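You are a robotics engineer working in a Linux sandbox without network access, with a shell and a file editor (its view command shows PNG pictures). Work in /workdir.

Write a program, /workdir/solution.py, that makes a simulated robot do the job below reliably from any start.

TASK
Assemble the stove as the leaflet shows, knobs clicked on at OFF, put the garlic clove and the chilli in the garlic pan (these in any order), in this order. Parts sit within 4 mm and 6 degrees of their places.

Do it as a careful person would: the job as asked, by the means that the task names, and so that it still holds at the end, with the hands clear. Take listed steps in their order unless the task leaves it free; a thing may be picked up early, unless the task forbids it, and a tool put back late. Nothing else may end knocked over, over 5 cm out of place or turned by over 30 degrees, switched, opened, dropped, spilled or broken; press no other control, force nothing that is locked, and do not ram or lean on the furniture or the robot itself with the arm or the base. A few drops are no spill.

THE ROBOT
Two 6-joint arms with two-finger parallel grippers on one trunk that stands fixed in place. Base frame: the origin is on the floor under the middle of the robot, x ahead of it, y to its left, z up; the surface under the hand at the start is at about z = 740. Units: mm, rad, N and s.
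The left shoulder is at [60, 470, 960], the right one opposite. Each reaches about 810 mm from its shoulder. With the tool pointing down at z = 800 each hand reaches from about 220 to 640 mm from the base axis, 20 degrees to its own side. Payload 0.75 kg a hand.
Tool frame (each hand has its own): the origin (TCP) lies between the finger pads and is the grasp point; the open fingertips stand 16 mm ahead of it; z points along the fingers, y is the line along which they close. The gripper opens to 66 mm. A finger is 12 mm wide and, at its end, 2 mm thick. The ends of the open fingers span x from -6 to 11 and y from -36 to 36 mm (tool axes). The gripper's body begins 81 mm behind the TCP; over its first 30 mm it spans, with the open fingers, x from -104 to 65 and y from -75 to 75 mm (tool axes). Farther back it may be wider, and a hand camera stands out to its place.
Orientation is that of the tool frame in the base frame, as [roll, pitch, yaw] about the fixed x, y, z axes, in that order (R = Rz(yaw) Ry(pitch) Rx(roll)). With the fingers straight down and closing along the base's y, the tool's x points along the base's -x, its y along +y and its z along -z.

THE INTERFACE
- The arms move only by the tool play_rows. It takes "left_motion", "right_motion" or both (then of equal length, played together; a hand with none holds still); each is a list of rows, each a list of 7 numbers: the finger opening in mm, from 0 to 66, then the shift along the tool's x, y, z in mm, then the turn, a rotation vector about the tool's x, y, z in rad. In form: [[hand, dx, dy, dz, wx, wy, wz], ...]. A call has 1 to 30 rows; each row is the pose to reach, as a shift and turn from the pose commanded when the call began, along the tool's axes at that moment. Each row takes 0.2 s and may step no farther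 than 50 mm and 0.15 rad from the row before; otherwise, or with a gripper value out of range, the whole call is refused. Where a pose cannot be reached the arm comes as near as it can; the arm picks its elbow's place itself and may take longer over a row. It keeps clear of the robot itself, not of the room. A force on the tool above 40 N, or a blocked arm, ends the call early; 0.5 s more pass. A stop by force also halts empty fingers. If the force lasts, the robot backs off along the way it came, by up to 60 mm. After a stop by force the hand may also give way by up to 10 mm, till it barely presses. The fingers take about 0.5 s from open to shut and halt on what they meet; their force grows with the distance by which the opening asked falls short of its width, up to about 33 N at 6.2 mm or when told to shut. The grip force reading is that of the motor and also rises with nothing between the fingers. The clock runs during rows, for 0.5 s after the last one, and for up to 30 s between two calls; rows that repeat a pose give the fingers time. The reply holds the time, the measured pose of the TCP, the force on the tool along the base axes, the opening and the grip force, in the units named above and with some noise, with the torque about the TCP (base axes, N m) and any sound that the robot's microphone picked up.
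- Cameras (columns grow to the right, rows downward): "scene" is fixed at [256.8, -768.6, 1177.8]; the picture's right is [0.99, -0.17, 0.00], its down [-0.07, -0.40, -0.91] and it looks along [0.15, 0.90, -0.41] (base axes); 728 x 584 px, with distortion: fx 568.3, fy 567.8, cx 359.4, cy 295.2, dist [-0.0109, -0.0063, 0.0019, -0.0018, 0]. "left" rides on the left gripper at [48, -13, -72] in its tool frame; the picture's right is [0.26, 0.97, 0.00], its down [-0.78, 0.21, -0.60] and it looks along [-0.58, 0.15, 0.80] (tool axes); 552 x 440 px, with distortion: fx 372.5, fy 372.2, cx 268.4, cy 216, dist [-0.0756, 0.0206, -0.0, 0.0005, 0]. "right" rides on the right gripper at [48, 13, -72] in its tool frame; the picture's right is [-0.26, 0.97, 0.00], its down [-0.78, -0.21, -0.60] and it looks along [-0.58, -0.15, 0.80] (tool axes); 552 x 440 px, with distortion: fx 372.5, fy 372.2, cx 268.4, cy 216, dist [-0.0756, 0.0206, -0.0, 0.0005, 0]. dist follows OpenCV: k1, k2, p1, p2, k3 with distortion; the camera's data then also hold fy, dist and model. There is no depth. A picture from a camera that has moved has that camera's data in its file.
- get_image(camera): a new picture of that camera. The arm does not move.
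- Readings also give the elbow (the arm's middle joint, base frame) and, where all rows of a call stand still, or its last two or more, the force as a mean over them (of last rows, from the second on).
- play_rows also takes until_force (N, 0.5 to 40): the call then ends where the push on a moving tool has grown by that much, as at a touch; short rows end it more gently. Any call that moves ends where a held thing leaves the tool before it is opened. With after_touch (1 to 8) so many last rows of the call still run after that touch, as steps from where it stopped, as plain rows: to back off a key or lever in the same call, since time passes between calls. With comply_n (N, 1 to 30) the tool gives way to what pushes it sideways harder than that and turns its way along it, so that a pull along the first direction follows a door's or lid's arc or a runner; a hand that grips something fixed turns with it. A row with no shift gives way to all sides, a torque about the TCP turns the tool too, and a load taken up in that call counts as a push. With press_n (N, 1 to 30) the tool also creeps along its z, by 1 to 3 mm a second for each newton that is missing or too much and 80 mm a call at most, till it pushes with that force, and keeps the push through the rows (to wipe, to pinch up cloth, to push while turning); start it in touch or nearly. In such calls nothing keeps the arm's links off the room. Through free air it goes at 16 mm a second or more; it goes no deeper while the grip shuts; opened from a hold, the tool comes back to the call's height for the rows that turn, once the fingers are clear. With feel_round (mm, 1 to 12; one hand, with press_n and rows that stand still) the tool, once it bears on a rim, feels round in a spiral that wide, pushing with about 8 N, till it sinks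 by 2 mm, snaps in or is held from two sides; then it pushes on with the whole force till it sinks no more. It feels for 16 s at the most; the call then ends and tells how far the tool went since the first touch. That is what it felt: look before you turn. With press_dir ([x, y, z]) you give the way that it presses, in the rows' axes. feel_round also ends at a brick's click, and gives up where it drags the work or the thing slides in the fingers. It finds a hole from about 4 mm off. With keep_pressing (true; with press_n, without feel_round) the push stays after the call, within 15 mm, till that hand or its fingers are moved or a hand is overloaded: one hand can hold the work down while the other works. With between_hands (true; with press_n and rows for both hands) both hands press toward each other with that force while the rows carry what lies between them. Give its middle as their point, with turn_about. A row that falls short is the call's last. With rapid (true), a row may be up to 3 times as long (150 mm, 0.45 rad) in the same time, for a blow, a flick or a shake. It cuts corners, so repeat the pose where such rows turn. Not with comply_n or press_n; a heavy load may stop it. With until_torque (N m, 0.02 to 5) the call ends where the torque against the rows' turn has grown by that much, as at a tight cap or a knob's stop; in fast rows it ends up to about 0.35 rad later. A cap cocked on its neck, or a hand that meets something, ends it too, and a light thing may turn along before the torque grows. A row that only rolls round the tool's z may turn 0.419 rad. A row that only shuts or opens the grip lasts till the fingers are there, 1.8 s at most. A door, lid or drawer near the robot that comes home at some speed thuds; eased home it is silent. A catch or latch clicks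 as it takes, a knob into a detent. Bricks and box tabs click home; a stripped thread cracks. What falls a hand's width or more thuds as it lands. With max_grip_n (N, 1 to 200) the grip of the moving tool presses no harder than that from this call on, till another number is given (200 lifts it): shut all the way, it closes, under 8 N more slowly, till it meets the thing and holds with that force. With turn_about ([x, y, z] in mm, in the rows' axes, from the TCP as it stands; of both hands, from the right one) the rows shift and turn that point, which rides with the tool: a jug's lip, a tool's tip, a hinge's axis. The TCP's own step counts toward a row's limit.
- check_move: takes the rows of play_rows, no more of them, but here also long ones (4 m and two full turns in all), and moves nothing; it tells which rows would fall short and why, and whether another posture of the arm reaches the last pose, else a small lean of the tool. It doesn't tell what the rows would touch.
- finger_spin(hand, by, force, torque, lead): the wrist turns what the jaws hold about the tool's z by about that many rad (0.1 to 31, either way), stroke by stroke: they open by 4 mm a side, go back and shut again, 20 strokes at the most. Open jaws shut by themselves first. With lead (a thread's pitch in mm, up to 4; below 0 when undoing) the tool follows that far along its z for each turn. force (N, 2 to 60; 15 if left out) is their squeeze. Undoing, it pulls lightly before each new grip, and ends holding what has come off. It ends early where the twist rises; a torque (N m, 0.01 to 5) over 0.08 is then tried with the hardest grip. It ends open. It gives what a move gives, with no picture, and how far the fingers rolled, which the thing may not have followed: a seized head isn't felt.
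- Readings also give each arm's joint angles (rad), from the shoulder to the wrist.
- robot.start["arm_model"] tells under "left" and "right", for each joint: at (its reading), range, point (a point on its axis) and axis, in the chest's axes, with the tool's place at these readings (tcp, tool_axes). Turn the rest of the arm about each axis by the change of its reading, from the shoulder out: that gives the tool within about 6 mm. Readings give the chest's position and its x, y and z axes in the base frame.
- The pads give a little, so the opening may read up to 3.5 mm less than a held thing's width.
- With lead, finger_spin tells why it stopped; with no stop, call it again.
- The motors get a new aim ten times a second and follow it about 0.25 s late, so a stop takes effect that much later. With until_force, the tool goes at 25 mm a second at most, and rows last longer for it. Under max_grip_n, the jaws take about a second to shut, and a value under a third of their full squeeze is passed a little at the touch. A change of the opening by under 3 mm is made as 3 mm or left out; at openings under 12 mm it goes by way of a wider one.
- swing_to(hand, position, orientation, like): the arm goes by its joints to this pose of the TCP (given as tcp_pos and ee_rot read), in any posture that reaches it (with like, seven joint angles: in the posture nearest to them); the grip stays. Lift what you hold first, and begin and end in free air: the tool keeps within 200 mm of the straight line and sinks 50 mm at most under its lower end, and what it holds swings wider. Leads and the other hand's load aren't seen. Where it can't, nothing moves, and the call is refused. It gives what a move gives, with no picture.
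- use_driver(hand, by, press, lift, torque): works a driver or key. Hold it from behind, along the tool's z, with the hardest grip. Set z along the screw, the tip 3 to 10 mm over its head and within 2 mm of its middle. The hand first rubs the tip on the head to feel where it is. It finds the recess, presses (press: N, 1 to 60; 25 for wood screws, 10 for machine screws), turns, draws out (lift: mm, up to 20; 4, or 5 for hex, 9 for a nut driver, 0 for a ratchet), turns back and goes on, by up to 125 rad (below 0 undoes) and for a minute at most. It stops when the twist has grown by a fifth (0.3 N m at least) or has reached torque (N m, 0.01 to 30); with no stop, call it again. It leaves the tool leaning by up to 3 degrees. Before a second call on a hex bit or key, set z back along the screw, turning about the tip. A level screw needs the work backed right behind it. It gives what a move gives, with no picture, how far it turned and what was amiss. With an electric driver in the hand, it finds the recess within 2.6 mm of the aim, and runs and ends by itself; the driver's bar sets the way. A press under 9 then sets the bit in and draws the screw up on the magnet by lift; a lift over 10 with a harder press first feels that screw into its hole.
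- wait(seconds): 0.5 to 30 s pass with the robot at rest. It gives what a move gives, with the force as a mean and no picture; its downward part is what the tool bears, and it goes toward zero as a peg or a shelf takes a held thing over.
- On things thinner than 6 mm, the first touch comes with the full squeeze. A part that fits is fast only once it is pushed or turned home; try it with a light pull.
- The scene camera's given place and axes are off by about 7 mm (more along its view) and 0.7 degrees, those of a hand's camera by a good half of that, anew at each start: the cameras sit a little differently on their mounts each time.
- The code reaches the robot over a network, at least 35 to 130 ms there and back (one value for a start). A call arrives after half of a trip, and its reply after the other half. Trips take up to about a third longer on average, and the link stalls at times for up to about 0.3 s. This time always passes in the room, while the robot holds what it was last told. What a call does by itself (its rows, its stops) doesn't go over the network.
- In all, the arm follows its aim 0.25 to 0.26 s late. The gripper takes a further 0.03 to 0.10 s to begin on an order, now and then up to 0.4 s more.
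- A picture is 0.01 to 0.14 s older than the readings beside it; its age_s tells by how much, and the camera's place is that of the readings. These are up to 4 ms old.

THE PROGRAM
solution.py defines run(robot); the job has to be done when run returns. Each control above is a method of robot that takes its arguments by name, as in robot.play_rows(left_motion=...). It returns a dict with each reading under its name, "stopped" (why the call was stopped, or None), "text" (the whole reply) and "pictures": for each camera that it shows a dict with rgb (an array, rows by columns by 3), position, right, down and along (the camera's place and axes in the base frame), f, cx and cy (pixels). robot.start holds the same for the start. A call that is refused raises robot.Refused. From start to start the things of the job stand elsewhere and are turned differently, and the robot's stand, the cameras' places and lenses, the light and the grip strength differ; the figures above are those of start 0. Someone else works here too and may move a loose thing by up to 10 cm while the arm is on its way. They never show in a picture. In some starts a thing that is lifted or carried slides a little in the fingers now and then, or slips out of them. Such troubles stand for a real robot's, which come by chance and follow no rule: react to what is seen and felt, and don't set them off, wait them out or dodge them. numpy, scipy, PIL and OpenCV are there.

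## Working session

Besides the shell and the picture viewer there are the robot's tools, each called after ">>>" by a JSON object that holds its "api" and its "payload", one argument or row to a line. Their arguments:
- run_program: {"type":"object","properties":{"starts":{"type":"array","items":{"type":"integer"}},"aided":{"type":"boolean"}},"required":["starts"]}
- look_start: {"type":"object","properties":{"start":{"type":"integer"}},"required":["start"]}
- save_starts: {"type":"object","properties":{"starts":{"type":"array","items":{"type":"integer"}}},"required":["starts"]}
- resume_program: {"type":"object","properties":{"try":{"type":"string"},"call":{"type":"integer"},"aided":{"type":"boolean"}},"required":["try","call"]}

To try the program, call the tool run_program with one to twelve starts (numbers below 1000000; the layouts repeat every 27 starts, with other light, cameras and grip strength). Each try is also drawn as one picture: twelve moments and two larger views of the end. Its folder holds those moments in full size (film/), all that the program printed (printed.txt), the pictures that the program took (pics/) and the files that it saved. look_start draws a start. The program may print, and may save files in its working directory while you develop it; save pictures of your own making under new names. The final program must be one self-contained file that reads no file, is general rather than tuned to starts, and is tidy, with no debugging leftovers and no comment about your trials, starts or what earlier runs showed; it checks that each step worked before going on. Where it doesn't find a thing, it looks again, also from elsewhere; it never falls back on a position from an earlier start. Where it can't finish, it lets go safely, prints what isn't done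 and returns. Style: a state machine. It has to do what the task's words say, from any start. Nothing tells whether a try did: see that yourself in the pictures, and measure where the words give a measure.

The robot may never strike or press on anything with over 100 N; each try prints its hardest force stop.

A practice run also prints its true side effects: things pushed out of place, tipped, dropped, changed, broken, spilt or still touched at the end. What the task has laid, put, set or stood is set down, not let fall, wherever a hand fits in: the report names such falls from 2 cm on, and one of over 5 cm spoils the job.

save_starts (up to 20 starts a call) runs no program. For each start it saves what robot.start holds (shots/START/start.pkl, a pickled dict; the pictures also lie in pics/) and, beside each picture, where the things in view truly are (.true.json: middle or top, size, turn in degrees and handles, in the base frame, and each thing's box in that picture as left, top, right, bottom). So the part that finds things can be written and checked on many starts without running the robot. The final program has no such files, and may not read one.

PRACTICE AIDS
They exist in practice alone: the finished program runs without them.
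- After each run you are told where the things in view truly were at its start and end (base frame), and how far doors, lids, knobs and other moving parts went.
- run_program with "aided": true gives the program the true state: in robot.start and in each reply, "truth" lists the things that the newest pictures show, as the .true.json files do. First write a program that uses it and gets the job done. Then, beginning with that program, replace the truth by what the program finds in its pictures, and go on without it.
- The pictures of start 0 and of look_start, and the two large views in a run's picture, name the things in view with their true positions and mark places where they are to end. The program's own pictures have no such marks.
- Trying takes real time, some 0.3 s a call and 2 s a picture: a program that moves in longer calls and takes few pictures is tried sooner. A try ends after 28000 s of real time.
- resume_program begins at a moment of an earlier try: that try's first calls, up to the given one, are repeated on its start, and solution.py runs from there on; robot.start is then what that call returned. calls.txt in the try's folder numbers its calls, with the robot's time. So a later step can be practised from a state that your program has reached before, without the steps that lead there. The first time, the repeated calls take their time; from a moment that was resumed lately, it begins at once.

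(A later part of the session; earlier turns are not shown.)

```bash
cd /workdir; cat src/e_parts.py
```

```text
# ---------------------------------------------------------------- the kinds of parts

class Solid:
    """An upright block with rounded corners in its owner's frame, or a ring round a hollow that flares upward."""

    def __init__(self, top, radius=0.0, half=(0, 0), at=(0, 0), yaw=0.0, hollow=-np.inf, flare=0.0):
        self.top, self.radius, self.half, self.hollow, self.flare = top, radius, np.array(half), hollow, flare
        self.pose = turn(z=yaw) @ shift(*at)

    def distance(self, points):
        local = (points - self.pose[:3, 3]) @ self.pose[:3, :3]
        plan, heights = local[:, :2], local[:, 2]
        beyond = np.abs(plan) - self.half
        aside = np.linalg.norm(np.maximum(beyond, 0), axis=1) + np.minimum(beyond.max(1), 0) - self.radius
        within = (self.hollow + self.flare * heights - np.linalg.norm(plan, axis=1)) / np.hypot(1, self.flare)
        return np.max([aside, within, heights - self.top, -heights], 0)

    def corners(self):
        ways = apply(turn(z=np.pi / 16), circle(1, 0))
        plan = ways * self.radius + np.sign(ways) * np.r_[self.half, 0]
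        if self.half.any():
            plan = path(plan, step=25, closed=True).points
        return apply(self.pose, np.r_[plan, plan + [0, 0, self.top]])


def pinch(point, past, tilt=0.0, slope=0.0):
    """Tool pose that pinches across y at a point, with the fingertips that far past it.

    The fingers lean by tilt about the line of closing, and that line rises toward -y by slope.
    """
    return shift(*point) @ turn(x=-slope) @ turn(y=tilt) @ DOWN @ shift(-PADS_X, 0, past - TIPS_Z)


def pinches(point, lowest, ways, tilts):
    """Level pinches round a point whose fingertips reach down to the height lowest."""
    return [upright(*point, way) @ pinch((0, 0, 0), (point[2] - lowest - 5 * abs(np.sin(tilt))) / np.cos(tilt), tilt)
            for way in ways for tilt in tilts]


def rim_pinches(radius, height, past, slope, bearings, tilts):
    """Pinches on a sloping wall, with the hand either way round."""
    return [turn(z=bearing - np.pi / 2) @ pinch((0, radius, height), past, tilt, slope)
            @ shift(PADS_X) @ turn(z=flip) @ shift(-PADS_X)
            for bearing in bearings for tilt in tilts for flip in (0, np.pi)]


def slope_of(grasp):
    return np.arcsin(abs(grasp[2, 1]))


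ROUND = np.arange(24) * np.pi / 12
BOTH_WAYS = (0, np.pi)
TILTS = (0, -0.15, 0.15, -0.3, 0.3, -0.45, -0.58, -0.7, -0.82)


class Kind:
    """What a sort of part looks like, the room that it takes and how it is held.

    A mark is the part of its edges that tells the heading of an otherwise round thing; slack is by how many
    mm its outline may differ from the model, and hue bounds the ratios of red to green and to blue on it.
    A thing that is held by its rim droops till the rim has about the slope hang, and lands on its far edge
    first, whose radius and height are its heel. An open-work thing has bars that fingers can reach between,
    and a light one lines up with fingers that close on it askew.
    """

    def __init__(self, name, edges, solids, grasps, width, gape, period=0.0, mark=None, slack=0.4, hue=None,
                 contrast=0.03, force=200.0, levels=(TRAY_Z, TOP_Z), hang=None, heel=None, rim=None, guesses=4,
                 bars=None, light=False):
        self.name, self.body, self.mark, self.solids, self.grasps = name, edges, mark, solids, grasps
        self.width, self.gape, self.period, self.slack, self.hue, self.force = width, gape, period, slack, hue, force
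        self.contrast, self.levels, self.hang, self.edges = contrast, levels, hang, edges + mark if mark else edges
        self.heel, self.rim, self.bars, self.light = heel, rim, bars or solids, light
        self.corners = np.concatenate([solid.corners() for solid in solids])
        self.radius = np.linalg.norm(self.corners[:, :2], axis=1).max()
        self.height = self.corners[:, 2].max()
        self.focus = (self.corners.min(0) + self.corners.max(0)) / 2
        self.cell = float(np.clip(np.linalg.norm(edges.points[:, :2], axis=1).max() / 18, 1.3, 3.0))
        self.pattern = self.edges[::max(1, len(self.edges.points) // 90) | 1]
        self.stances = headings(np.arange(0, period, min(0.2, 2.2 * self.cell / self.radius)) if period else [0.0])
        self.guises, self.guesses, self.sway, self.odds, self.waist = [self], guesses, 0.01, 0.0, None

    def may_lie(self, tilts, spins=(0.0,), **changes):
        """Adds the guise of such a thing after a fall, leaning by one of the tilts after a spin about its own axis.

        A guise with a waist has to be stood up again: it is pinched at that height, and falls onto its foot
        when it is let go leaning by less than its tipping.
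        """
        guise = copy.copy(self)
        guise.stances, guise.guesses, guise.sway, guise.odds = [], 12, 0.12, -0.08
        vars(guise).update(changes)
        for tilt, spin in itertools.product(tilts, spins):
            pose = turn(x=tilt) @ turn(z=spin) @ shift(z=-self.height / 2)
            pose[2, 3] -= apply(pose, guise.corners)[:, 2].min()
            count = max(21, 2.2 * self.radius / self.cell) if self.period else 1 + 21 * np.sin(tilt)
            guise.stances += [yaw @ pose for yaw in headings(np.linspace(0, 2 * np.pi, round(count), endpoint=False))]
        self.guises.append(guise)

    def may_topple(self, figure, tilts, spins=(0.0,), **changes):
        self.may_lie(tilts, spins, **dict(
            dict(edges=figure, pattern=figure, body=figure, mark=None, corners=np.concatenate(figure.pieces),
                 cell=1.6, guesses=120, slack=0.7, force=15.0), **changes))

    def opening(self, twist):
        """How wide the fingers are opened that come at the thing askew by this angle."""
        return min(OPEN, self.gape + self.radius * np.sin(abs(twist)))

    def reaches(self, view, pose, miss):
        """How many pixels to seek for the edges, round by round, if the pose may be that many mm off."""
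        scale = view.lens[0, 0] / np.linalg.norm(view.pose[:3, 3] - pose[:3, 3])
        last = max(2.0, self.slack * scale / 0.6)
        return np.geomspace(max(miss * scale, 2 * last), last, 4)

    def refine(self, views, pose, spread):
        spread = np.array(spread) * [1, 1, 1, 1, 1, 1 if self.period else 1e-3]
        return fit(views, self.edges, pose, spread, self.reaches(views[0], pose, 1.5 * spread[0]))

    def merit(self, view, match, share=0.77):
        """From 0 to 1: how sure it is that the match shows such a thing, of which that share should be in view."""
        seen, found = match.shares(slice(len(self.body.points)), self.contrast)
        points = apply(match.pose, self.body.points)
        if self.hue and view.off_hue(view.project(points), self.hue).sum() >= 0.55 * view.shows(points).sum():
            return 0.0
        return found * min(1.0, 0.5 + 0.5 * seen / share) * (seen > 0.3 * share)

    def marked(self, match):
        """From 0 to 1: how sure the heading of the match is; it is enough that one kind of the mark's edges shows."""
        kinds = self.mark.kinds if self.mark else ()
        shares = (match.shares(len(self.body.points) + np.flatnonzero(kinds == kind), 0.08) for kind in set(kinds))
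        return max((found * min(1.0, 2 * seen) for seen, found in shares), default=1.0)

    def candidates(self, view, centre, radius):
        """Things of this kind that seem to stand about centre, the best first."""
        things, spread = [], (3 if self.waist else 4,) * 2 + (1.3 + 20 * self.sway, self.sway, self.sway, 0.15)
        for pose in view.search(self.pattern, centre, radius, self.stances, self.cell, self.guesses, 0.5, self.hue):
            match = self.refine([view], pose, spread)
            if self.mark and self.period and self.merit(view, match) > 0.4:
                foot = match.pose[:3, 3]
                turned = [self.refine([view], upright(*foot, heading(guess)), (2, 2, 1, self.sway, self.sway, 0.15))
                          for guess in view.search(self.mark, foot, self.cell, self.stances, self.cell, 3, 0.4)]
                match = max(turned + [match], key=lambda each: self.marked(each) + self.merit(view, each))
            things.append(Thing(self, match.pose, self.merit(view, match), self.marked(match) > 0.55))
        return sorted(things, key=Thing.rank, reverse=True)

    def confirm(self, pose, view, views):
        """The thing that one of the views shows at this pose, as all of them place it."""
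        ray, spread = unit(pose[:3, 3] - view.pose[:3, 3]), (2, 2, 2, self.sway, self.sway, 0.1)
        pose = max((self.refine(views, moved(pose, depth * ray), spread) for depth in np.arange(-24, 25, 8)),
                   key=lambda match: match.found - 0.005 * abs(match.pose[2, 3] - pose[2, 3])).pose
        matches = [self.refine([each], pose, (1, 1, 1, 0.02, 0.02, 0.02)) for each in views]
        merits = sorted(self.merit(each, match, 0.55) for each, match in zip(views, matches))
        plausible = min(abs(lean(stance) - lean(pose)) for stance in self.stances) < 0.3
        headed = np.median([self.marked(match) for match in matches]) > 0.55
        return Thing(self, pose, plausible * np.mean(merits[1:] + merits), headed)

    def near(self, view, frame, pose, spread, tries=120):
        """The thing that the view shows about this pose, which may be off by the spread along the frame's axes."""
        edges = self.edges.seen_from(apply(inverse(pose), view.pose[:3, 3])).at(inverse(frame) @ pose)
        reaches = self.reaches(view, pose, 3.5)
        starts = np.random.default_rng(0).normal(size=(tries, 6)) * np.linspace(0, 3, tries)[:, None] ** 0.5
        expected = fit([view], self.edges, pose, [1e-3] * 6, reaches[-1:])
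        share = np.clip(0.8 * expected.shares(slice(len(self.body.points)), FAINT)[0], 0.1, 0.4)
        unmarked = expected.shares(slice(len(self.body.points), None), FAINT)[0] < 0.3
        best, most = None, -np.inf
        for count, start in enumerate(starts):
            match = fit([view], edges, frame, spread, reaches, start * spread)
            strain = np.linalg.norm(to_vector(inverse(frame) @ match.pose) / spread)
            match.pose = match.pose @ inverse(frame) @ pose
            thing = Thing(self, match.pose, self.merit(view, match, share), unmarked or self.marked(match) > 0.5)
            if thing.rank() - 0.02 * strain > most:
                best, most = thing, thing.rank() - 0.02 * strain
            if best.headed and best.merit > 0.92 - 0.002 * count:
                break
        return best


class Thing:
    """A part that has been seen: how sure that is, whether its heading is known and which step it serves."""

    def __init__(self, kind, pose, merit=1.0, headed=True):
        self.kind, self.pose, self.merit, self.headed = kind, pose, merit, headed
        self.step = None

    def rank(self):
        return self.merit + 0.2 * self.headed + self.kind.odds

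    def middle(self):
        return apply(self.pose, (0, 0, self.kind.height / 2))

    def focus(self):
        return apply(self.pose, self.kind.focus)

    def bottom(self):
        return apply(self.pose, self.kind.corners)[:, 2].min()

    def distance(self, points, closely=False):
        local = apply(inverse(self.pose), points)
        return np.min([solid.distance(local) for solid in (self.kind.bars if closely else self.kind.solids)], axis=0)

    def hulls(self):
        return [apply(self.pose, solid.corners()) for solid in self.kind.solids]

    def clashes(self, other):
        """Whether the two claim the same place."""
        here, there = self.pose[:3, 3], other.pose[:3, 3]
        middles = np.array([here + [0, 0, 9], there + [0, 0, 9]])
        return abs(here[2] - there[2]) < 10 and min(np.linalg.norm(here - there) - 18, other.distance(middles)[0],
                                                    self.distance(middles)[1]) < 0


def lathed(*profile):
    """Corners of a round body with these (radius, height) pairs."""
    return np.concatenate([circle(radius, z, 28) for radius, z in profile])


def head(name, crown, spigot, bore):
    edges = (ring(bore, 43.5, DARK, count=20) + ring(spigot - 1.4, 43.5, count=36) + ring(crown, 36.6)
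             + ring(spigot, 37, outward=1, up=0, count=36) + ring(crown, 25.5, outward=1, up=-0.2))
    kind = Kind(name, edges, [Solid(43.5, crown)], pinches((0, 0, 31), 23, ROUND, TILTS), 2 * crown,
                min(OPEN, 2 * crown + 14), force=8.0)
    figure = Figure([lathed((17, 0), (17, 17.5)), lathed((17, 17.5), (crown, 26.2), (crown, 36.8)),
                     lathed((spigot, 36.8), (spigot, 42), (spigot - 1.4, 43.5))], ANY,
                    ring(bore + 0.5, 43.5, count=16), ring(spigot - 1.4, 43.5, count=20),
                    ring(17, 0, up=-1, count=20), ring(bore + 1.9, 0, up=-1, count=16))
    kind.may_topple(figure, np.linspace(0.3, np.pi, 11), waist=31, tipping=0.4, hue=((0.9, 1.0), (1.4, 2.0)))
    return kind


def cap(name, radius, shoulder_z, foot_z, *top):
    edges = joined([ring(radius, shoulder_z, WARM, -1, 0.35, 60), ring(radius - 0.1, foot_z, WARM, 1, -0.05, 60), *top])
    kind = Kind(name, edges, [Solid(11, radius)], pinches((0, 0, 4), 1, ROUND, TILTS), 2 * radius,
                min(OPEN, 2 * radius + 14), slack=0.6, hue=((1.0, 1.3), (2.0, 30)), contrast=0.08, force=6.0)
    disc, recess = [lathed((radius, 0), (radius, 8), (radius - 3, 10.5))], ring(radius - 6, 0, up=-1, count=36)
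    figure = Figure(disc, WARM)
    kind.may_topple(figure, (0.4, 0.7, 1.0), waist=4.5, tipping=1.15, guesses=20, odds=-0.15)
    kind.may_topple(Figure(disc, WARM, recess), (2.2, 2.5, 2.8, np.pi), waist=4.5, tipping=1.15, guesses=20,
                    body=figure, mark=recess, odds=0.12)
    return kind


def food(name, outline, half_length, tint, hue, contrast):
    """A bent piece of food: rolled by a quarter turn it looks straight, and by two it is bent the other way.

    The tint sets it off from any ground that it may fall on, wood included.
    """
    kind = Kind(name, rounded(outline, 9, WARM), [Solid(18, 10, (half_length - 10, 0))],
                pinches((-4, 0, 9), 2.5, BOTH_WAYS, TILTS), 19, 36, 2 * np.pi, slack=2.0, hue=hue, contrast=contrast,
                force=5.0, levels=(TRAY_Z, TOP_Z, GRATE_Z + 3), guesses=20, light=True)
    x, y, _ = np.array(outline + outline[:1]).T
    tip = x.argmax()
    spine = (np.interp(x, x[:tip + 1], y[:tip + 1]) + np.interp(x, x[:tip - 1:-1], y[:tip - 1:-1]))[:-1] / 2
    for quarters in range(3):
        rolled = rounded(outline - np.outer(spine, [0, quarters, 0]), 9, tint)
        kind.may_lie([0.0], edges=rolled, pattern=rolled, body=rolled, guesses=20, sway=0.01, odds=0.0)
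    return kind


def support_edges():
    arms = []
    for k in range(8):
        inner, outer = (51, 126) if k % 2 else (34.4, 90)
        lines = [path([(inner, 1.8), (inner, -1.8)], 33.6, DARK, face=(1, 0, 0.3))]
        for side in (1, -1):
            lines += [path([(inner + 1, 1.8 * side), (outer - 8, 1.8 * side)], 33.6, side, 5.5, (0, -side, 0.3)),
                      path([(inner + 1, 1.8 * side), (outer - 14, 1.8 * side)], 24.1, side, 5.5, (0, side, 0))]
            if k % 2 == 0:
                lines.append(rod((88.3, 8 * side, 3), (88.3, 80 * side, 3), 2.7, DARK, 8))
        arms.append(joined(lines).at(turn(z=k * np.pi / 4)))
    return joined(arms)


def handle_edges():
    """The handle's outline as it shows against wood, and that of its bright top."""
    core, top = (path(side[::-1], kind=LIGHT, step=6) + path(np.multiply(side, [1, -1, 1]), kind=LIGHT, step=6)
                 for side in ([(97, 4.1, 38.5), (125, 5.3, 44.7), (160, 6.5, 50.5), (205, 5.8, 57.5)],
                              [(112, 4.9, 43.8), (160, 7.6, 52.5), (198, 7.6, 58.5)]))
    return (Edges(core.points, core.directions, COLD, girths=-3.1) + top).at(turn(z=-0.012))


SPOON_SIDE = np.array([(-109.6, 2.5, 3), (-105.2, 6.6, 4), (20, 6.7, 4), (31.5, 7.7, 4), (41.3, 11.9, 3),
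                       (53.7, 17.2, 3), (68, 20.9, 3), (82.4, 21.7, 3), (95, 19.4, 3), (105.1, 12.3, 3),
                       (110.3, 4, 3)])
GARLIC_OUTLINE = [(-18, 4, 3), (-14.4, -4.3, 5), (-8.2, -8.9, 8), (-1, -10.5, 8), (7.2, -7.4, 6), (13.3, -1.2, 3),
                  (17.8, 6.3, 1), (8.1, 7.8, 4), (-2, 9.4, 7), (-12, 10, 6)]
CHILLI_OUTLINE = [(-28.1, 2.8, 5), (-25.1, -3.1, 7), (-19.1, -7.2, 8), (-7.9, -9, 8), (3.9, -8, 7), (17.1, -3.7, 4),
                  (29.7, 4.6, 1), (15, 5.6, 3.5), (-2, 6.6, 7), (-21.2, 9.7, 8), (-26, 8, 6)]
HANDLE_SIDE = np.array([125.0, 8.4, 43.0])

BOWL = Kind("drip bowl", ring(75.8, 25.5, count=72) + ring(32.7, 2.5, count=48)
            + ring(50.7, 2.5, outward=-0.7, up=0.7, count=48) + ring(76, 17.5, outward=1, up=-0.1, count=48),
            [Solid(27, 76, hollow=48, flare=1.0)], rim_pinches(71.8, 21.0, 10, 0.77, ROUND, (0, -0.3, 0.3)), 8, 18,
            hang=1.17, heel=(76, 17.5), rim=(73, 0, 25))
LARGE_HEAD, SMALL_HEAD = head("large burner head", 28, 21.3, 8.1), head("small burner head", 22, 15.5, 6.6)
LARGE_CAP = cap("large burner cap", 28.6, 9.4, 0)
SMALL_CAP = cap("small burner cap", 22.8, 7.6, -1.2, ring(13, 9.7, count=20))
SUPPORT = Kind("pan support", support_edges(), [Solid(34, half=(91, 91))],
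               [turn(z=way) @ grasp for way in ROUND[::6] for grasp in pinches((40, 0, 29), 23, BOTH_WAYS, TILTS)],
               4, 28, np.pi / 2, bars=[Solid(6, 3, (0, 88), (88, 0), way) for way in ROUND[::6]]
               + [Solid(34, 3, (29 + 9 * (k % 2), 0), (62 + 26 * (k % 2), 0), way) for k, way in enumerate(ROUND[::3])])
KNOB = Kind("stove knob", rounded_ring(19.2, 2.3, 4.7, DARK, 60)[np.abs(circle(1, 0, 60)[:, 1]) > 0.4],
            [Solid(8, 19), Solid(25, 2, (15, 4))], pinches((0, 0, 17), 9, BOTH_WAYS, TILTS), 11, 30, 2 * np.pi,
            path(rectangle(7, 1.55), 25, LIGHT, 2.0, closed=True).at(shift(9)), slack=0.7, contrast=0.06,
            force=10.0, light=True)
SPOON = Kind("stirring spoon", rounded(np.r_[SPOON_SIDE * [1, -1, 1], SPOON_SIDE[::-1]], 6, WARM, 5),
             [Solid(11, 7.5, (102, 0)), Solid(11, 22, (8, 0), (80, 0))],
             [grasp for x in (8, -25, -55, -80) for grasp in pinches((x, 0, 5), 1, BOTH_WAYS, TILTS)], 14, 28,
             2 * np.pi, slack=0.9, hue=((1.1, 1.5), (2.2, 8)), contrast=0.1, force=18.0, levels=(TRAY_Z + 8, GRATE_Z))
PAN = Kind("garlic pan", ring(86.3, 33.9, count=72) + ring(81.3, 33.4, [ANY, DARK] * 30, count=60),
           [Solid(38, 87, hollow=66), Solid(61, 10, (62, 0), (145, 0))],
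           [grasp for slope in (0.5, 0.35) for grasp in rim_pinches(
               78.5, 25, 12, slope, np.radians(np.arange(20, 341, 8)), np.linspace(-0.625, 0.625, 11))], 5, 26,
           2 * np.pi, handle_edges(), slack=0.8, levels=(TABLE_Z, GRATE_Z), hang=0.6, heel=(65, 0), rim=(86, 0, 30))
GARLIC = food("garlic clove", GARLIC_OUTLINE, 18, CREAM, ((0.9, 1.0), (1.45, 2.6)), 0.04)
CHILLI = food("chilli", CHILLI_OUTLINE, 30, WARM, ((2.0, 2.0), (30, 30)), 0.25)

BOWL.may_lie((0.15, 0.35, 0.55), guesses=25)
SUPPORT.may_lie((0.2, 0.4), (0, np.pi / 4))
SPOON.may_lie([0.25], (-np.pi / 2, np.pi / 2))
PAN.may_lie([0.0])
KNOB.may_topple(Figure([lathed((19.5, 0), (17.7, 8)), box_points((-17.3, 17.3), (-5.5, 5.5), (8, 25))], DARK),
                (0.5, 1.0, 1.5, 1.85, 2.25, 2.7, np.pi), (0, np.pi / 2), waist=5, tipping=0.8, width=38, gape=54)
```

```bash
cd /workdir; cat src/i_job.py
```

```text
# ---------------------------------------------------------------- the job

class State(enum.Enum):
    (CALIBRATE, SURVEY, PLAN, SEEK, APPROACH, GRASP, CARRY, SET_DOWN, CLICK, RELEASE, CHECK, CENTRE, RECOVER, REVIEW,
     FINISH) = range(15)


class Stopped(Exception):
    """A move in free air was cut short."""


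SURVEY_SPOTS = {"right": [(-110, -370), (-110, -520), (30, -530), (30, -380), (170, -380), (170, -530)],
                "left": [(0, 380), (200, 380), (240, -80), (260, 0)]}
TRAY_KINDS = (BOWL, LARGE_HEAD, SMALL_HEAD, LARGE_CAP, SMALL_CAP, KNOB, SPOON, GARLIC, CHILLI)
HUNTING_GROUND = box_points(np.arange(-160, 330, 160), np.arange(-720, 600, 160), [TABLE_Z])
CERTAIN, SURE, LIKELY = 0.76, 0.7, 0.6
HOVER, DROOP = 24.0, 35.0
CLICK_FORCES, CLICK_DEPTHS = (25, 30), (14, 28, 45)
MOST_TRIES, MOST_STOPS = 12, 20


class Job:
    """The state machine: each state is a method that returns the next state."""

    def __init__(self, robot):
        self.robot = robot
        self.arms = [Arm(robot, "left"), Arm(robot, "right")]
        self.scene = Scene()
        self.steps = leaflet()
        self.arm = self.step = self.move = self.held = self.source = None
        self.surveys = self.stops = self.setbacks = 0

    def run(self):
        state = State.CALIBRATE
        while state:
            try:
                state = getattr(self, state.name.lower())()
            except (Stopped, self.robot.Refused):
                state = State.RECOVER if state not in (State.CALIBRATE, State.FINISH) else None
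            except Exception as fault:
                print(f"Fault in {state.name}: {fault!r}")
                state = State.FINISH if state is not State.FINISH else None
        undone = [step.name for step in self.steps if not step.done]
        print("Not done: " + "; ".join(undone) if undone else "All done.")

    # ---- moving and looking

    def park(self):
        arm = self.arm
        if arm:
            home = arm.calibration.foot @ upright(330, -arm.mirror * 430, 950) @ DOWN
            self.travel(arm, home)
            self.arm = None

    def travel(self, arm, goal):
        """Brings the arm to the goal, the other one being out of the way."""
        if self.arm is not arm:
            self.park()
            self.arm = arm
        arm.synchronise()
        arm.drift = np.eye(4)
        load = self.load() if self.held is not None else None
        if not arm.follow(route(arm, self.scene, goal, load, self.setbacks)):
            raise Stopped

    def load(self):
        self.step.thing.pose = self.arm.pose @ self.held
        return self.step.thing

    def look(self, corrected=True):
        """A view from the working arm, whose own pose may be corrected by the stove where that shows."""
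        arm = self.arm
        view = arm.view(arm.picture(), arm.joints)
        if self.held is not None:
            self.load()
        near = np.linalg.norm(LETTERING.points - view.pose[:3, 3], axis=1) < 190
        match = self.bare(view).locate(STOVE + LETTERING[near], (0.8, 0.8, 0.6, 0.003, 0.003, 0.003), (6, 4, 2.5, 2))
        if corrected and match.visible.sum() > 25 and match.found > 0.75:
            arm.drift = match.pose @ inverse(view.pose) @ arm.drift
            view.pose = match.pose
        return view

    def bare(self, view):
        """The view without the things that lie on the stove or above it."""
        return view.without(hull for thing in self.scene.things if thing.pose[2, 3] > TRAY_Z + 25
                            for hull in thing.hulls())

    def relocate(self):
        """Looks whether the stove has been shifted; if so the frame follows it, and True is given."""
        views = [self.look_at((x, y, TOP_Z), 260, swing, self.arms[:1], False)
                 for x, y, swing in ((-80, -160, 0.0), (-80, 170, 0.0), (80, -170, 0.6), (80, 170, 0.6))]
        match = fit([self.bare(view) for view in views if view], STOVE, np.eye(4), (8, 8, 1e-3, 1e-5, 1e-5, 0.03),
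                    (30, 18, 10, 5, 2.5))
        if match.found < 0.65 or np.abs(apply(match.pose, OUTLINE.points) - OUTLINE.points).max() < 1.5:
            return False
        back = inverse(match.pose)
        for arm in self.arms:
            arm.calibration.start_from(back @ arm.calibration.origin)
        self.scene.to_base = self.scene.to_base @ match.pose
        for thing in self.scene.things:
            if thing.pose[2, 3] < TRAY_Z + 25 or thing is self.step.thing:
                thing.pose = back @ thing.pose
        return True

    def look_at(self, target, distance, swing=0.0, arms=None, corrected=True, exposed=False):
        """A view of the target from whichever arm can take it, or None."""
        for arm in arms or sorted(self.arms, key=lambda arm: np.linalg.norm(arm.shoulder - target)):
            pose = viewpoint(arm, self.scene, np.array(target, float), distance, swing, exposed=exposed)
            if pose is not None:
                arm.opening = OPEN
                self.travel(arm, pose)
                return self.look(corrected)
        return None

    def note_things(self, view, kinds, centre, radius):
        """Adds to the scene what the view shows of these kinds, standing on the table or on the stove."""
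        for kind in kinds:
            for level in kind.levels:
                for thing in kind.candidates(view, (centre[0], centre[1], level), radius):
                    if thing.merit > LIKELY and abs(self.scene.floor(thing.pose[:3, 3]) - level) < 15:
                        self.scene.add(thing)

    def missing(self):
        """The kinds of which fewer things are known than the job needs."""
        kinds = [step.kind for step in self.steps]
        known = [thing.kind.name for thing in self.scene.things if thing.headed]
        return [kind for kind in dict.fromkeys(kinds) if known.count(kind.name) < kinds.count(kind)]

    def guesses(self, view, centre, radius):
        """What in the view may be the step's thing, in any of its guises; the best first."""
        things = [thing for guise in self.step.kind.guises for thing in guise.candidates(view, centre, radius)]
        return sorted((thing for thing in things if thing.merit > 0.55 and self.scene.admits(thing)),
                      key=Thing.rank, reverse=True)

    def examine(self, guess):
        """The thing that close looks from three sides show where it was guessed to be, or None."""
        centre, sights, things = np.r_[guess.middle()[:2], guess.bottom()], {}, []
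        for swing in (0.0, 1.1, -1.1):
            view = self.look_at(guess.focus(), 190 + guess.kind.radius / 2, swing, exposed=True)
            if view:
                sights[view] = self.guesses(view, centre, 25) + [guess]
                guess = guess if guess.headed else max(sights[view], key=Thing.rank)
        for view, guesses in sights.items():
            for guise in self.step.kind.guises:
                things += [guise.confirm(each.pose, view, list(sights))
                           for each in [each for each in guesses if each.kind is guise][:2]]
        return max((thing for thing in things if thing.merit > CERTAIN and thing.headed and self.scene.admits(thing)),
                   key=Thing.rank, default=None)

    def verdict(self):
        """Marks the step as done if its thing sits right; otherwise gives the state that comes next for it."""
        step, offset = self.step, (self.step.thing.pose - self.step.places[0].pose)[:3, 3]
        step.done = step.misfit(step.thing) < 1 and step.places[0].clicks == step.clicked
        near = step.kind.rim and np.hypot(*offset[:2]) < 17 and offset[2] < 15 and not step.done
        step.nudges += bool(near)
        return State.CENTRE if near and (step.kind is BOWL or step.nudges % 5) else State.PLAN

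    def track(self, view, thing, tilt=0.01):
        """The thing as this view shows it near its known pose, or None."""
        kind, tilt = thing.kind, max(tilt, thing.kind.sway / 3)
        spread = (2.5, 2.5, 1.5, tilt, tilt, min(0.1, 3 / kind.radius) if kind.period else 1e-4)
        sights = [kind.near(view, thing.pose, thing.pose, spread, 40)]
        if (sights[0].merit < 0.85 or not sights[0].headed) and lean(thing.pose) < 0.15:
            sights += kind.candidates(view, thing.pose[:3, 3], 25)
        best = max(sights, key=Thing.rank)
        return best if best.merit > LIKELY and best.headed else None

    def inspect(self, step):
        """Measures where the step's thing lies, from two sides unless it is plainly right; tells whether it showed."""
        thing, kind, views = step.thing, step.kind, []
        tilt = 0.01 if kind.period else 0.04
        for swing in (0.0, 0.9, -0.9, 1.8):
            view = self.look_at(thing.focus(), 190 + kind.radius / 2, swing, self.arms)
            sight = view and self.track(view, thing, tilt)
            if sight:
                views = [view] + views * bool(np.linalg.norm((sight.pose - thing.pose)[:3, 3]) < 8)
                thing.pose = (kind.refine(views, sight.pose, (2, 2, 2, tilt, tilt, 0.03)) if views[1:] else sight).pose
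                if len(views) == 2 or step.misfit(thing) < 0.7:
                    break
        return bool(views)

    # ---- handling

    def sight_load(self):
        """Measures how the thing lies in the fingers, if it shows there."""
        view, kind, tool = self.look(), self.step.thing.kind, self.arm.pose
        pose, spread = tool @ self.held, (2.5, 1, 2, 0.012, 0.05, 0.015)
        if kind.hang:
            spread = (2, 1.5, 2.5, 0.04, 0.06, 0.04)
            droops = np.arange(0, kind.hang - slope_of(self.move.grasp) + 0.5, 0.07)
            pose = max((kind.near(view, tool, tool @ self.move.drooping(self.held, droop), spread, 10)
                        for droop in droops), key=Thing.rank).pose
        sight = kind.near(view, tool, pose, spread)
        if sight.merit > (LIKELY if kind.hang else SURE):
            self.held = inverse(tool) @ sight.pose

    def holding(self):
        return self.arm.opening == 0 and self.arm.width > max(0.8, self.step.thing.kind.width - 8)

    def wedged(self):
        return self.arm.width > self.step.thing.kind.width + 6

    def resting(self):
        """The held thing's pose in the tool frame once its place bears it; one that hangs is levelled by that."""
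        return self.move.drooping(self.held, 0.0) if self.step.kind.hang else self.held

    def over_goal(self, height):
        """The tool's pose that far over its last one; a hanging thing is kept with its heel over the heel's place."""
        move, heel, offset = self.move, self.step.kind.heel, np.array([0.0, 0.0, height])
        if heel:
            heel = move.across * heel[0] + [0, 0, heel[1]]
            droop = max(0.0, min(height / np.linalg.norm(move.pivot - heel), move.droop(self.held)))
            offset[:2] = (move.goal[:3, :3] @ (apply(rocked(heel, move.across, droop), move.pivot) - move.pivot))[:2]
        return moved(move.goal, offset) @ inverse(self.resting())

    def height(self):
        return (self.arm.pose @ self.resting())[2, 3] - self.move.goal[2, 3]

    def lowest(self):
        """The height over its goal to which the held thing can go with the fingertips above its place's floor."""
        return self.move.place.floor - apply(self.over_goal(0.0), TIPS_Z * UP)[2]

    def bring(self, height, tolerance=None):
        """Moves the held thing to this height over its goal; gives the height at which it then is."""
        arm, tool = self.arm, self.over_goal(max(height, self.lowest()))
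        if not (arm.settle(tool, tolerance, self.held[:3, 3]) if tolerance else arm.move(tool, 5.0, free=False)):
            raise Stopped
        return self.height()

    def push(self, force, **options):
        """Presses straight down with the force; gives the height over the goal that the thing comes to."""
        arm = self.arm
        down = arm.pose[:3, :3].T @ [0, 0, -1]
        arm.play([arm.command] * 10, press_n=force, press_dir=down.tolist(), max_grip_n=200, **options)
        height = self.height()
        arm.synchronise()
        return height

    def astray(self, height):
        """Whether the held thing has stopped above or beside its seat, or a round one is tilted in the fingers."""
        if height > max(self.lowest(), 0) + 3.5 or np.hypot(*(self.load().pose - self.move.goal)[:2, 3]) > 7:
            return True
        if self.step.kind.period:
            return False
        self.sight_load()
        return lean(self.load().pose) > 0.055

    def let_go(self, opening, overlap=0.0):
        """Opens the fingers and draws them clear; they go on opening while one of them lies under the thing."""
        arm = self.arm
        arm.synchronise()
        arm.grip(opening)
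        self.held, start = None, arm.pose
        for back in np.arange(3, overlap + 1, 3):
            arm.opening = opening + 2 * back
            arm.move(start @ shift(z=-back), free=False)
        if not arm.move(start @ shift(z=-BACK), 9.0):
            raise Stopped

    def put_down(self):
        """Lowers the held thing till it touches, wherever that is, and lets go."""
        drop, self.setbacks = TABLE_Z - self.load().pose[2, 3], 0
        self.arm.move(moved(self.arm.pose, (0, 0, drop)), 5.0, free=False, until_force=8)
        self.let_go(self.load().kind.gape)

    def try_again(self):
        """Carries the held thing to its goal anew; if that keeps failing or it is wedged, to where it was taken."""
        self.setbacks = max(self.setbacks + 1, 3 * self.wedged())
        if self.setbacks == 3:
            self.move.place, self.move.goal = Place(self.source, tolerance=np.inf), self.source
            self.step.reviewed = False
        if self.setbacks < 5:
            return State.CARRY
        self.put_down()
        return State.SEEK

    # ---- the states

    def calibrate(self):
        """Finds the stove and fits both arms' errors to pictures of it."""
        left, right = self.arms
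        shots = {arm: [(self.robot.start["pictures"][arm.side], arm.joints)] for arm in self.arms}
        for arm in self.arms:
            arm.synchronise()
        right.move(shift(330, -330, 1000) @ DOWN)
        for count, (x, y) in enumerate(itertools.product((400, 300, 520), (150, 330))):
            left.move(aimed(left, np.array([x, y, TOP_Z]), 320, 0.4, -0.2))
            shots[left].append((left.picture(), left.joints))
            stove = find_stove([left.view(*shot) for shot in shots[left]]) if count else None
            if stove is not None:
                break
        else:
            return State.FINISH
        self.scene.to_base = stove
        for arm in self.arms:
            arm.calibration.start_from(inverse(self.scene.to_base))
            for (x, y), distance, swing, pitch in CALIBRATION_VIEWS[arm.side]:
                pose = viewpoint(arm, self.scene, np.array([x, y, TOP_Z]), distance, swing, pitch)
                if pose is not None:
                    self.travel(arm, pose)
                    shots[arm].append((arm.picture(), arm.joints))
            if calibrate(arm, shots[arm]) < 4:
                return State.FINISH
            self.scene.to_base = inverse(arm.calibration.foot)
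        return State.SURVEY

    def survey(self):
        """Looks over the table round the stove for the things that are missing, each time from other places."""
        swing, scale = (0.0, 0.5, -0.5, 0.9)[self.surveys % 4], 1 + 0.12 * (self.surveys % 3)
        self.surveys += 1
        wanted = self.missing()
        for arm in self.arms[::-1]:
            kinds = [kind for kind in wanted if (kind in TRAY_KINDS) == (arm.side == "right") or self.surveys > 2]
            for x, y in SURVEY_SPOTS[arm.side] if kinds else ():
                view = self.look_at((x * scale, y * scale, TRAY_Z), 280 * scale, swing, [arm])
                if view:
                    self.note_things(view, kinds, (x * scale, y * scale), 190)
        return State.SURVEY if self.missing() and self.surveys < 3 else State.PLAN

    def plan(self):
        """Chooses the thing, the arm and the grasp for the first step that isn't done."""
        step = self.step = next((step for step in self.steps if not step.done), None)
        if step is None or not step.reviewed:
            return State.REVIEW
        step.tries += 1
        if step.tries > MOST_TRIES:
            return State.FINISH
        wanted = sum(other.kind is step.kind and not other.done for other in self.steps)
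        free = [thing for thing in self.scene.things if thing.kind is step.kind and thing.step is None]
        choice = [step.thing] if step.thing else sorted(free, key=Thing.rank)[-wanted:]
        if not choice:
            return State.SURVEY
        moves = {thing: plan(self.arms, self.scene, step, thing) for thing in choice if thing.headed}
        step.thing = min(choice, key=lambda thing: moves[thing].cost if moves.get(thing) else np.inf)
        step.thing.step, self.move = step, moves.get(step.thing)
        return State.APPROACH if self.move else State.SEEK

    def seek(self):
        """Looks for the step's thing, whichever way it lies: round its last place first, then farther and farther."""
        step, lost = self.step, self.step.thing
        self.scene.things.remove(lost)
        last, refuted = lost.middle(), []
        grid = sorted(HUNTING_GROUND, key=lambda spot: np.linalg.norm((spot - last)[:2]))
        for count, spot in enumerate([last] * 3 + grid[:14] + [last] * 2 + grid[14:]):
            view = self.look_at((spot[0], spot[1], self.scene.floor(spot)), 260 + step.kind.radius / 2,
                                (0, 1.1, -1.1, 0.5, -0.5)[(count + step.tries - 1) % 5])
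            levels = {*step.kind.levels, step.places[0].pose[2, 3]} if view else ()
            guesses = [guess for level in levels for guess in self.guesses(view, (spot[0], spot[1], level), 130)]
            for guess in sorted(guesses, key=Thing.rank, reverse=True)[:3]:
                if all(np.linalg.norm(guess.focus() - other.focus()) > 25 for other in refuted):
                    refuted.append(guess)
                    thing = self.examine(guess)
                    if thing:
                        step.thing, thing.step = thing, step
                        self.scene.things.append(thing)
                        step.confirmed = np.linalg.norm(thing.middle() - last) < 4
                        return self.verdict()
        return State.FINISH

    def approach(self):
        """Brings the open fingers before the thing and looks whether it is still there."""
        step, arm, thing = self.step, self.move.arm, self.step.thing
        step.picks.append((arm, thing.pose @ self.move.pick))
        arm.opening = thing.kind.opening(self.move.twist)
        self.travel(arm, thing.pose @ self.move.pick @ shift(z=-BACK))
        sight = self.track(self.look(), thing) or step.confirmed and thing
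        step.confirmed = False
        if not sight:
            return State.SEEK
        change = apply(sight.pose, thing.kind.corners) - apply(thing.pose, thing.kind.corners)
        thing.pose = sight.pose
        return State.GRASP if np.linalg.norm(change, axis=1).max() < 14 else State.PLAN

    def grasp(self):
        arm, thing, place = self.arm, self.step.thing, self.move.place
        tool, gape = thing.pose @ self.move.pick, arm.opening
        if not (arm.settle(tool @ shift(z=-24), 1.5) and arm.move(tool, 6.0, free=False)):
            raise Stopped
        if np.linalg.norm(arm.pose[:3, 3] - tool[:3, 3]) > 1.2:
            arm.move(tool, 6.0, free=False)
        before = arm.pose
        arm.grip(0, thing.kind.force)
        thing.pose = thing.pose @ turn(z=self.move.twist)
        if not self.holding() or self.wedged():
            self.let_go(gape)
            return State.PLAN
        self.held = inverse(before if thing.kind.hang else arm.pose) @ thing.pose
        self.held[1, 3] = inverse(self.move.grasp)[1, 3]
        self.source, self.setbacks, arm.heard = thing.pose, 0, ""
        if abs(thing.pose[2, 3] - TRAY_Z) < 3 and lean(thing.pose) < 0.05:
            self.scene.vacated.append(thing.pose[:3, 3])
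        on_spindle = place.clicks and np.linalg.norm(thing.pose[:3, 3] - place.pose[:3, 3]) < 6
        return State.CLICK if on_spindle else State.CARRY

    def carry(self):
        arm = self.arm
        if not arm.move(moved(arm.pose, (0, 0, 20)), 5.0):
            raise Stopped
        if self.step.kind.hang:
            self.held = self.move.drooping(self.held, self.step.kind.hang - slope_of(self.move.grasp))
        self.travel(arm, self.over_goal(self.move.place.entry + HOVER + DROOP * bool(self.step.kind.hang)))
        self.sight_load()
        return State.SET_DOWN if self.holding() else State.RECOVER

    def set_down(self):
        """Lines the thing up over its place and lowers it till it is borne."""
        place = self.move.place
        for height in np.arange(self.height() - 18, place.entry + 15, -18):
            self.bring(height, 2.5)
        self.bring(place.entry + 7, 1.5)
        if place.exact:
            self.sight_load()
        self.bring(place.entry + 4, 0.7 if place.exact else 1.5)
        if place.gap is not None:
            self.bring(place.gap + 3)
            self.bring(place.gap)
            return State.RELEASE
        for aim in np.r_[np.arange(place.entry - 2, 2, -4), 0, -3, -6, -9]:
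            height = self.bring(aim)
            if height - aim > (3.5 if aim > 0 else 2.2):
                break
        if place.entry and self.astray(height) and self.astray(self.push(10, feel_round=4)):
            return self.try_again()
        return State.CLICK if place.clicks else State.RELEASE

    def click(self):
        """Turns the knob to OFF if need be, and presses it harder and harder till it is heard to snap on."""
        arm = self.arm
        if abs(wrap(heading(self.load().pose) - heading(self.move.goal))) > 0.05:
            self.bring(self.height())
        for force in CLICK_FORCES:
            if "snap" not in arm.heard:
                self.push(force)
        for depth in CLICK_DEPTHS:
            if "snap" not in arm.heard and arm.in_step:
                arm.move(moved(arm.pose, (0, 0, -depth)), 1.6, free=False)
                arm.play([arm.joints - arm.sag(arm.joints)])
        self.step.clicked |= "snap" in arm.heard
        return State.RELEASE

    def release(self):
        if self.height() < self.lowest() - 2:
            self.bring(self.lowest())
        thing, pose = self.step.thing, self.arm.pose @ self.resting()
        thing.pose = pose if thing.kind.waist else self.move.place.seated(pose)
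        self.let_go(thing.kind.gape, self.move.place.overlap)
        self.setbacks = 0
        if thing.kind.waist:
            return State.SEEK
        return State.CHECK if self.move.place in self.step.places else State.PLAN

    def check(self):
        """Looks whether the thing sits in its place."""
        if not self.inspect(self.step):
            return State.SEEK
        return State.CHECK if self.step.misfit(self.step.thing) >= 1 and self.relocate() else self.verdict()

    def centre(self):
        """Presses a drip bowl home with the fingertips, or pushes the pan home with the pad of an open finger."""
        step, arm = self.step, self.arms[0]
        step.tries += 1
        planner, opening = (pan_push, PUSH_GAPE) if step.kind is PAN else (bowl_press, 0.0)
        push = planner(arm, self.scene, step.thing, step.places[0].pose)
        if push is None or step.tries > MOST_TRIES:
            return State.PLAN
        (start, end, way), arm.opening = push, opening
        self.travel(arm, start @ shift(z=-BACK))
        if not arm.settle(start @ shift(z=-18), 1.0):
            raise Stopped
        arm.move(start, 5.0, free=False)
        extra = 0.0
        for _ in range(4):
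            arm.move(moved(end, extra * way), 2.0, free=False)
            lack = (apply(end, TIPS_Z * UP) - apply(arm.pose, TIPS_Z * UP)) @ way
            extra = min(extra + lack, 6.0)
            if lack < 0.5:
                break
        arm.synchronise()
        arm.move(moved(arm.pose, -4 * way), free=False)
        arm.move(arm.pose @ shift(z=-BACK), 9.0)
        step.thing.pose = step.places[0].pose.copy()
        return State.CHECK

    def recover(self):
        """After a stop: a thing still held is carried anew, a lost one is sought."""
        self.stops += 1
        if self.stops > MOST_STOPS:
            return State.FINISH
        if self.held is not None and self.holding():
            return self.try_again()
        lost = self.held is not None and self.load()
        self.setbacks = 0 if lost else min(self.setbacks + 1, 3)
        self.let_go(lost.kind.gape if lost else self.arm.opening)
        if not lost:
            self.relocate()
        return State.SEEK if lost else State.PLAN

    def review(self):
        """Looks again at the open parts that the coming step covers; a part that has shifted is done anew.

        All open parts are looked at when that step has failed, after the heads, after the pan and at the end.
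        """
        coming, done = self.step, [step for step in self.steps if step.done]
        for count, step in enumerate(done):
            due = not coming or coming.tries or coming.covers(step) or done[-1].kind in (SMALL_HEAD, PAN)
            if due and not any(later.covers(step) for later in done[count:]):
                self.step, step.thing.pose = step, step.places[0].seated(step.thing.pose)
                if not self.inspect(step) or step.misfit(step.thing) > 1.25:
                    step.done, step.tries = False, step.tries + 1
                    return State.CHECK if step.tries <= MOST_TRIES else State.FINISH
        if coming:
            coming.reviewed = True
        return State.PLAN if coming else State.FINISH

    def finish(self):
        """Puts down a thing still held and takes the hand away."""
        if self.held is not None:
            self.put_down()
        self.park()
        return None


def run(robot):
    Job(robot).run()
```

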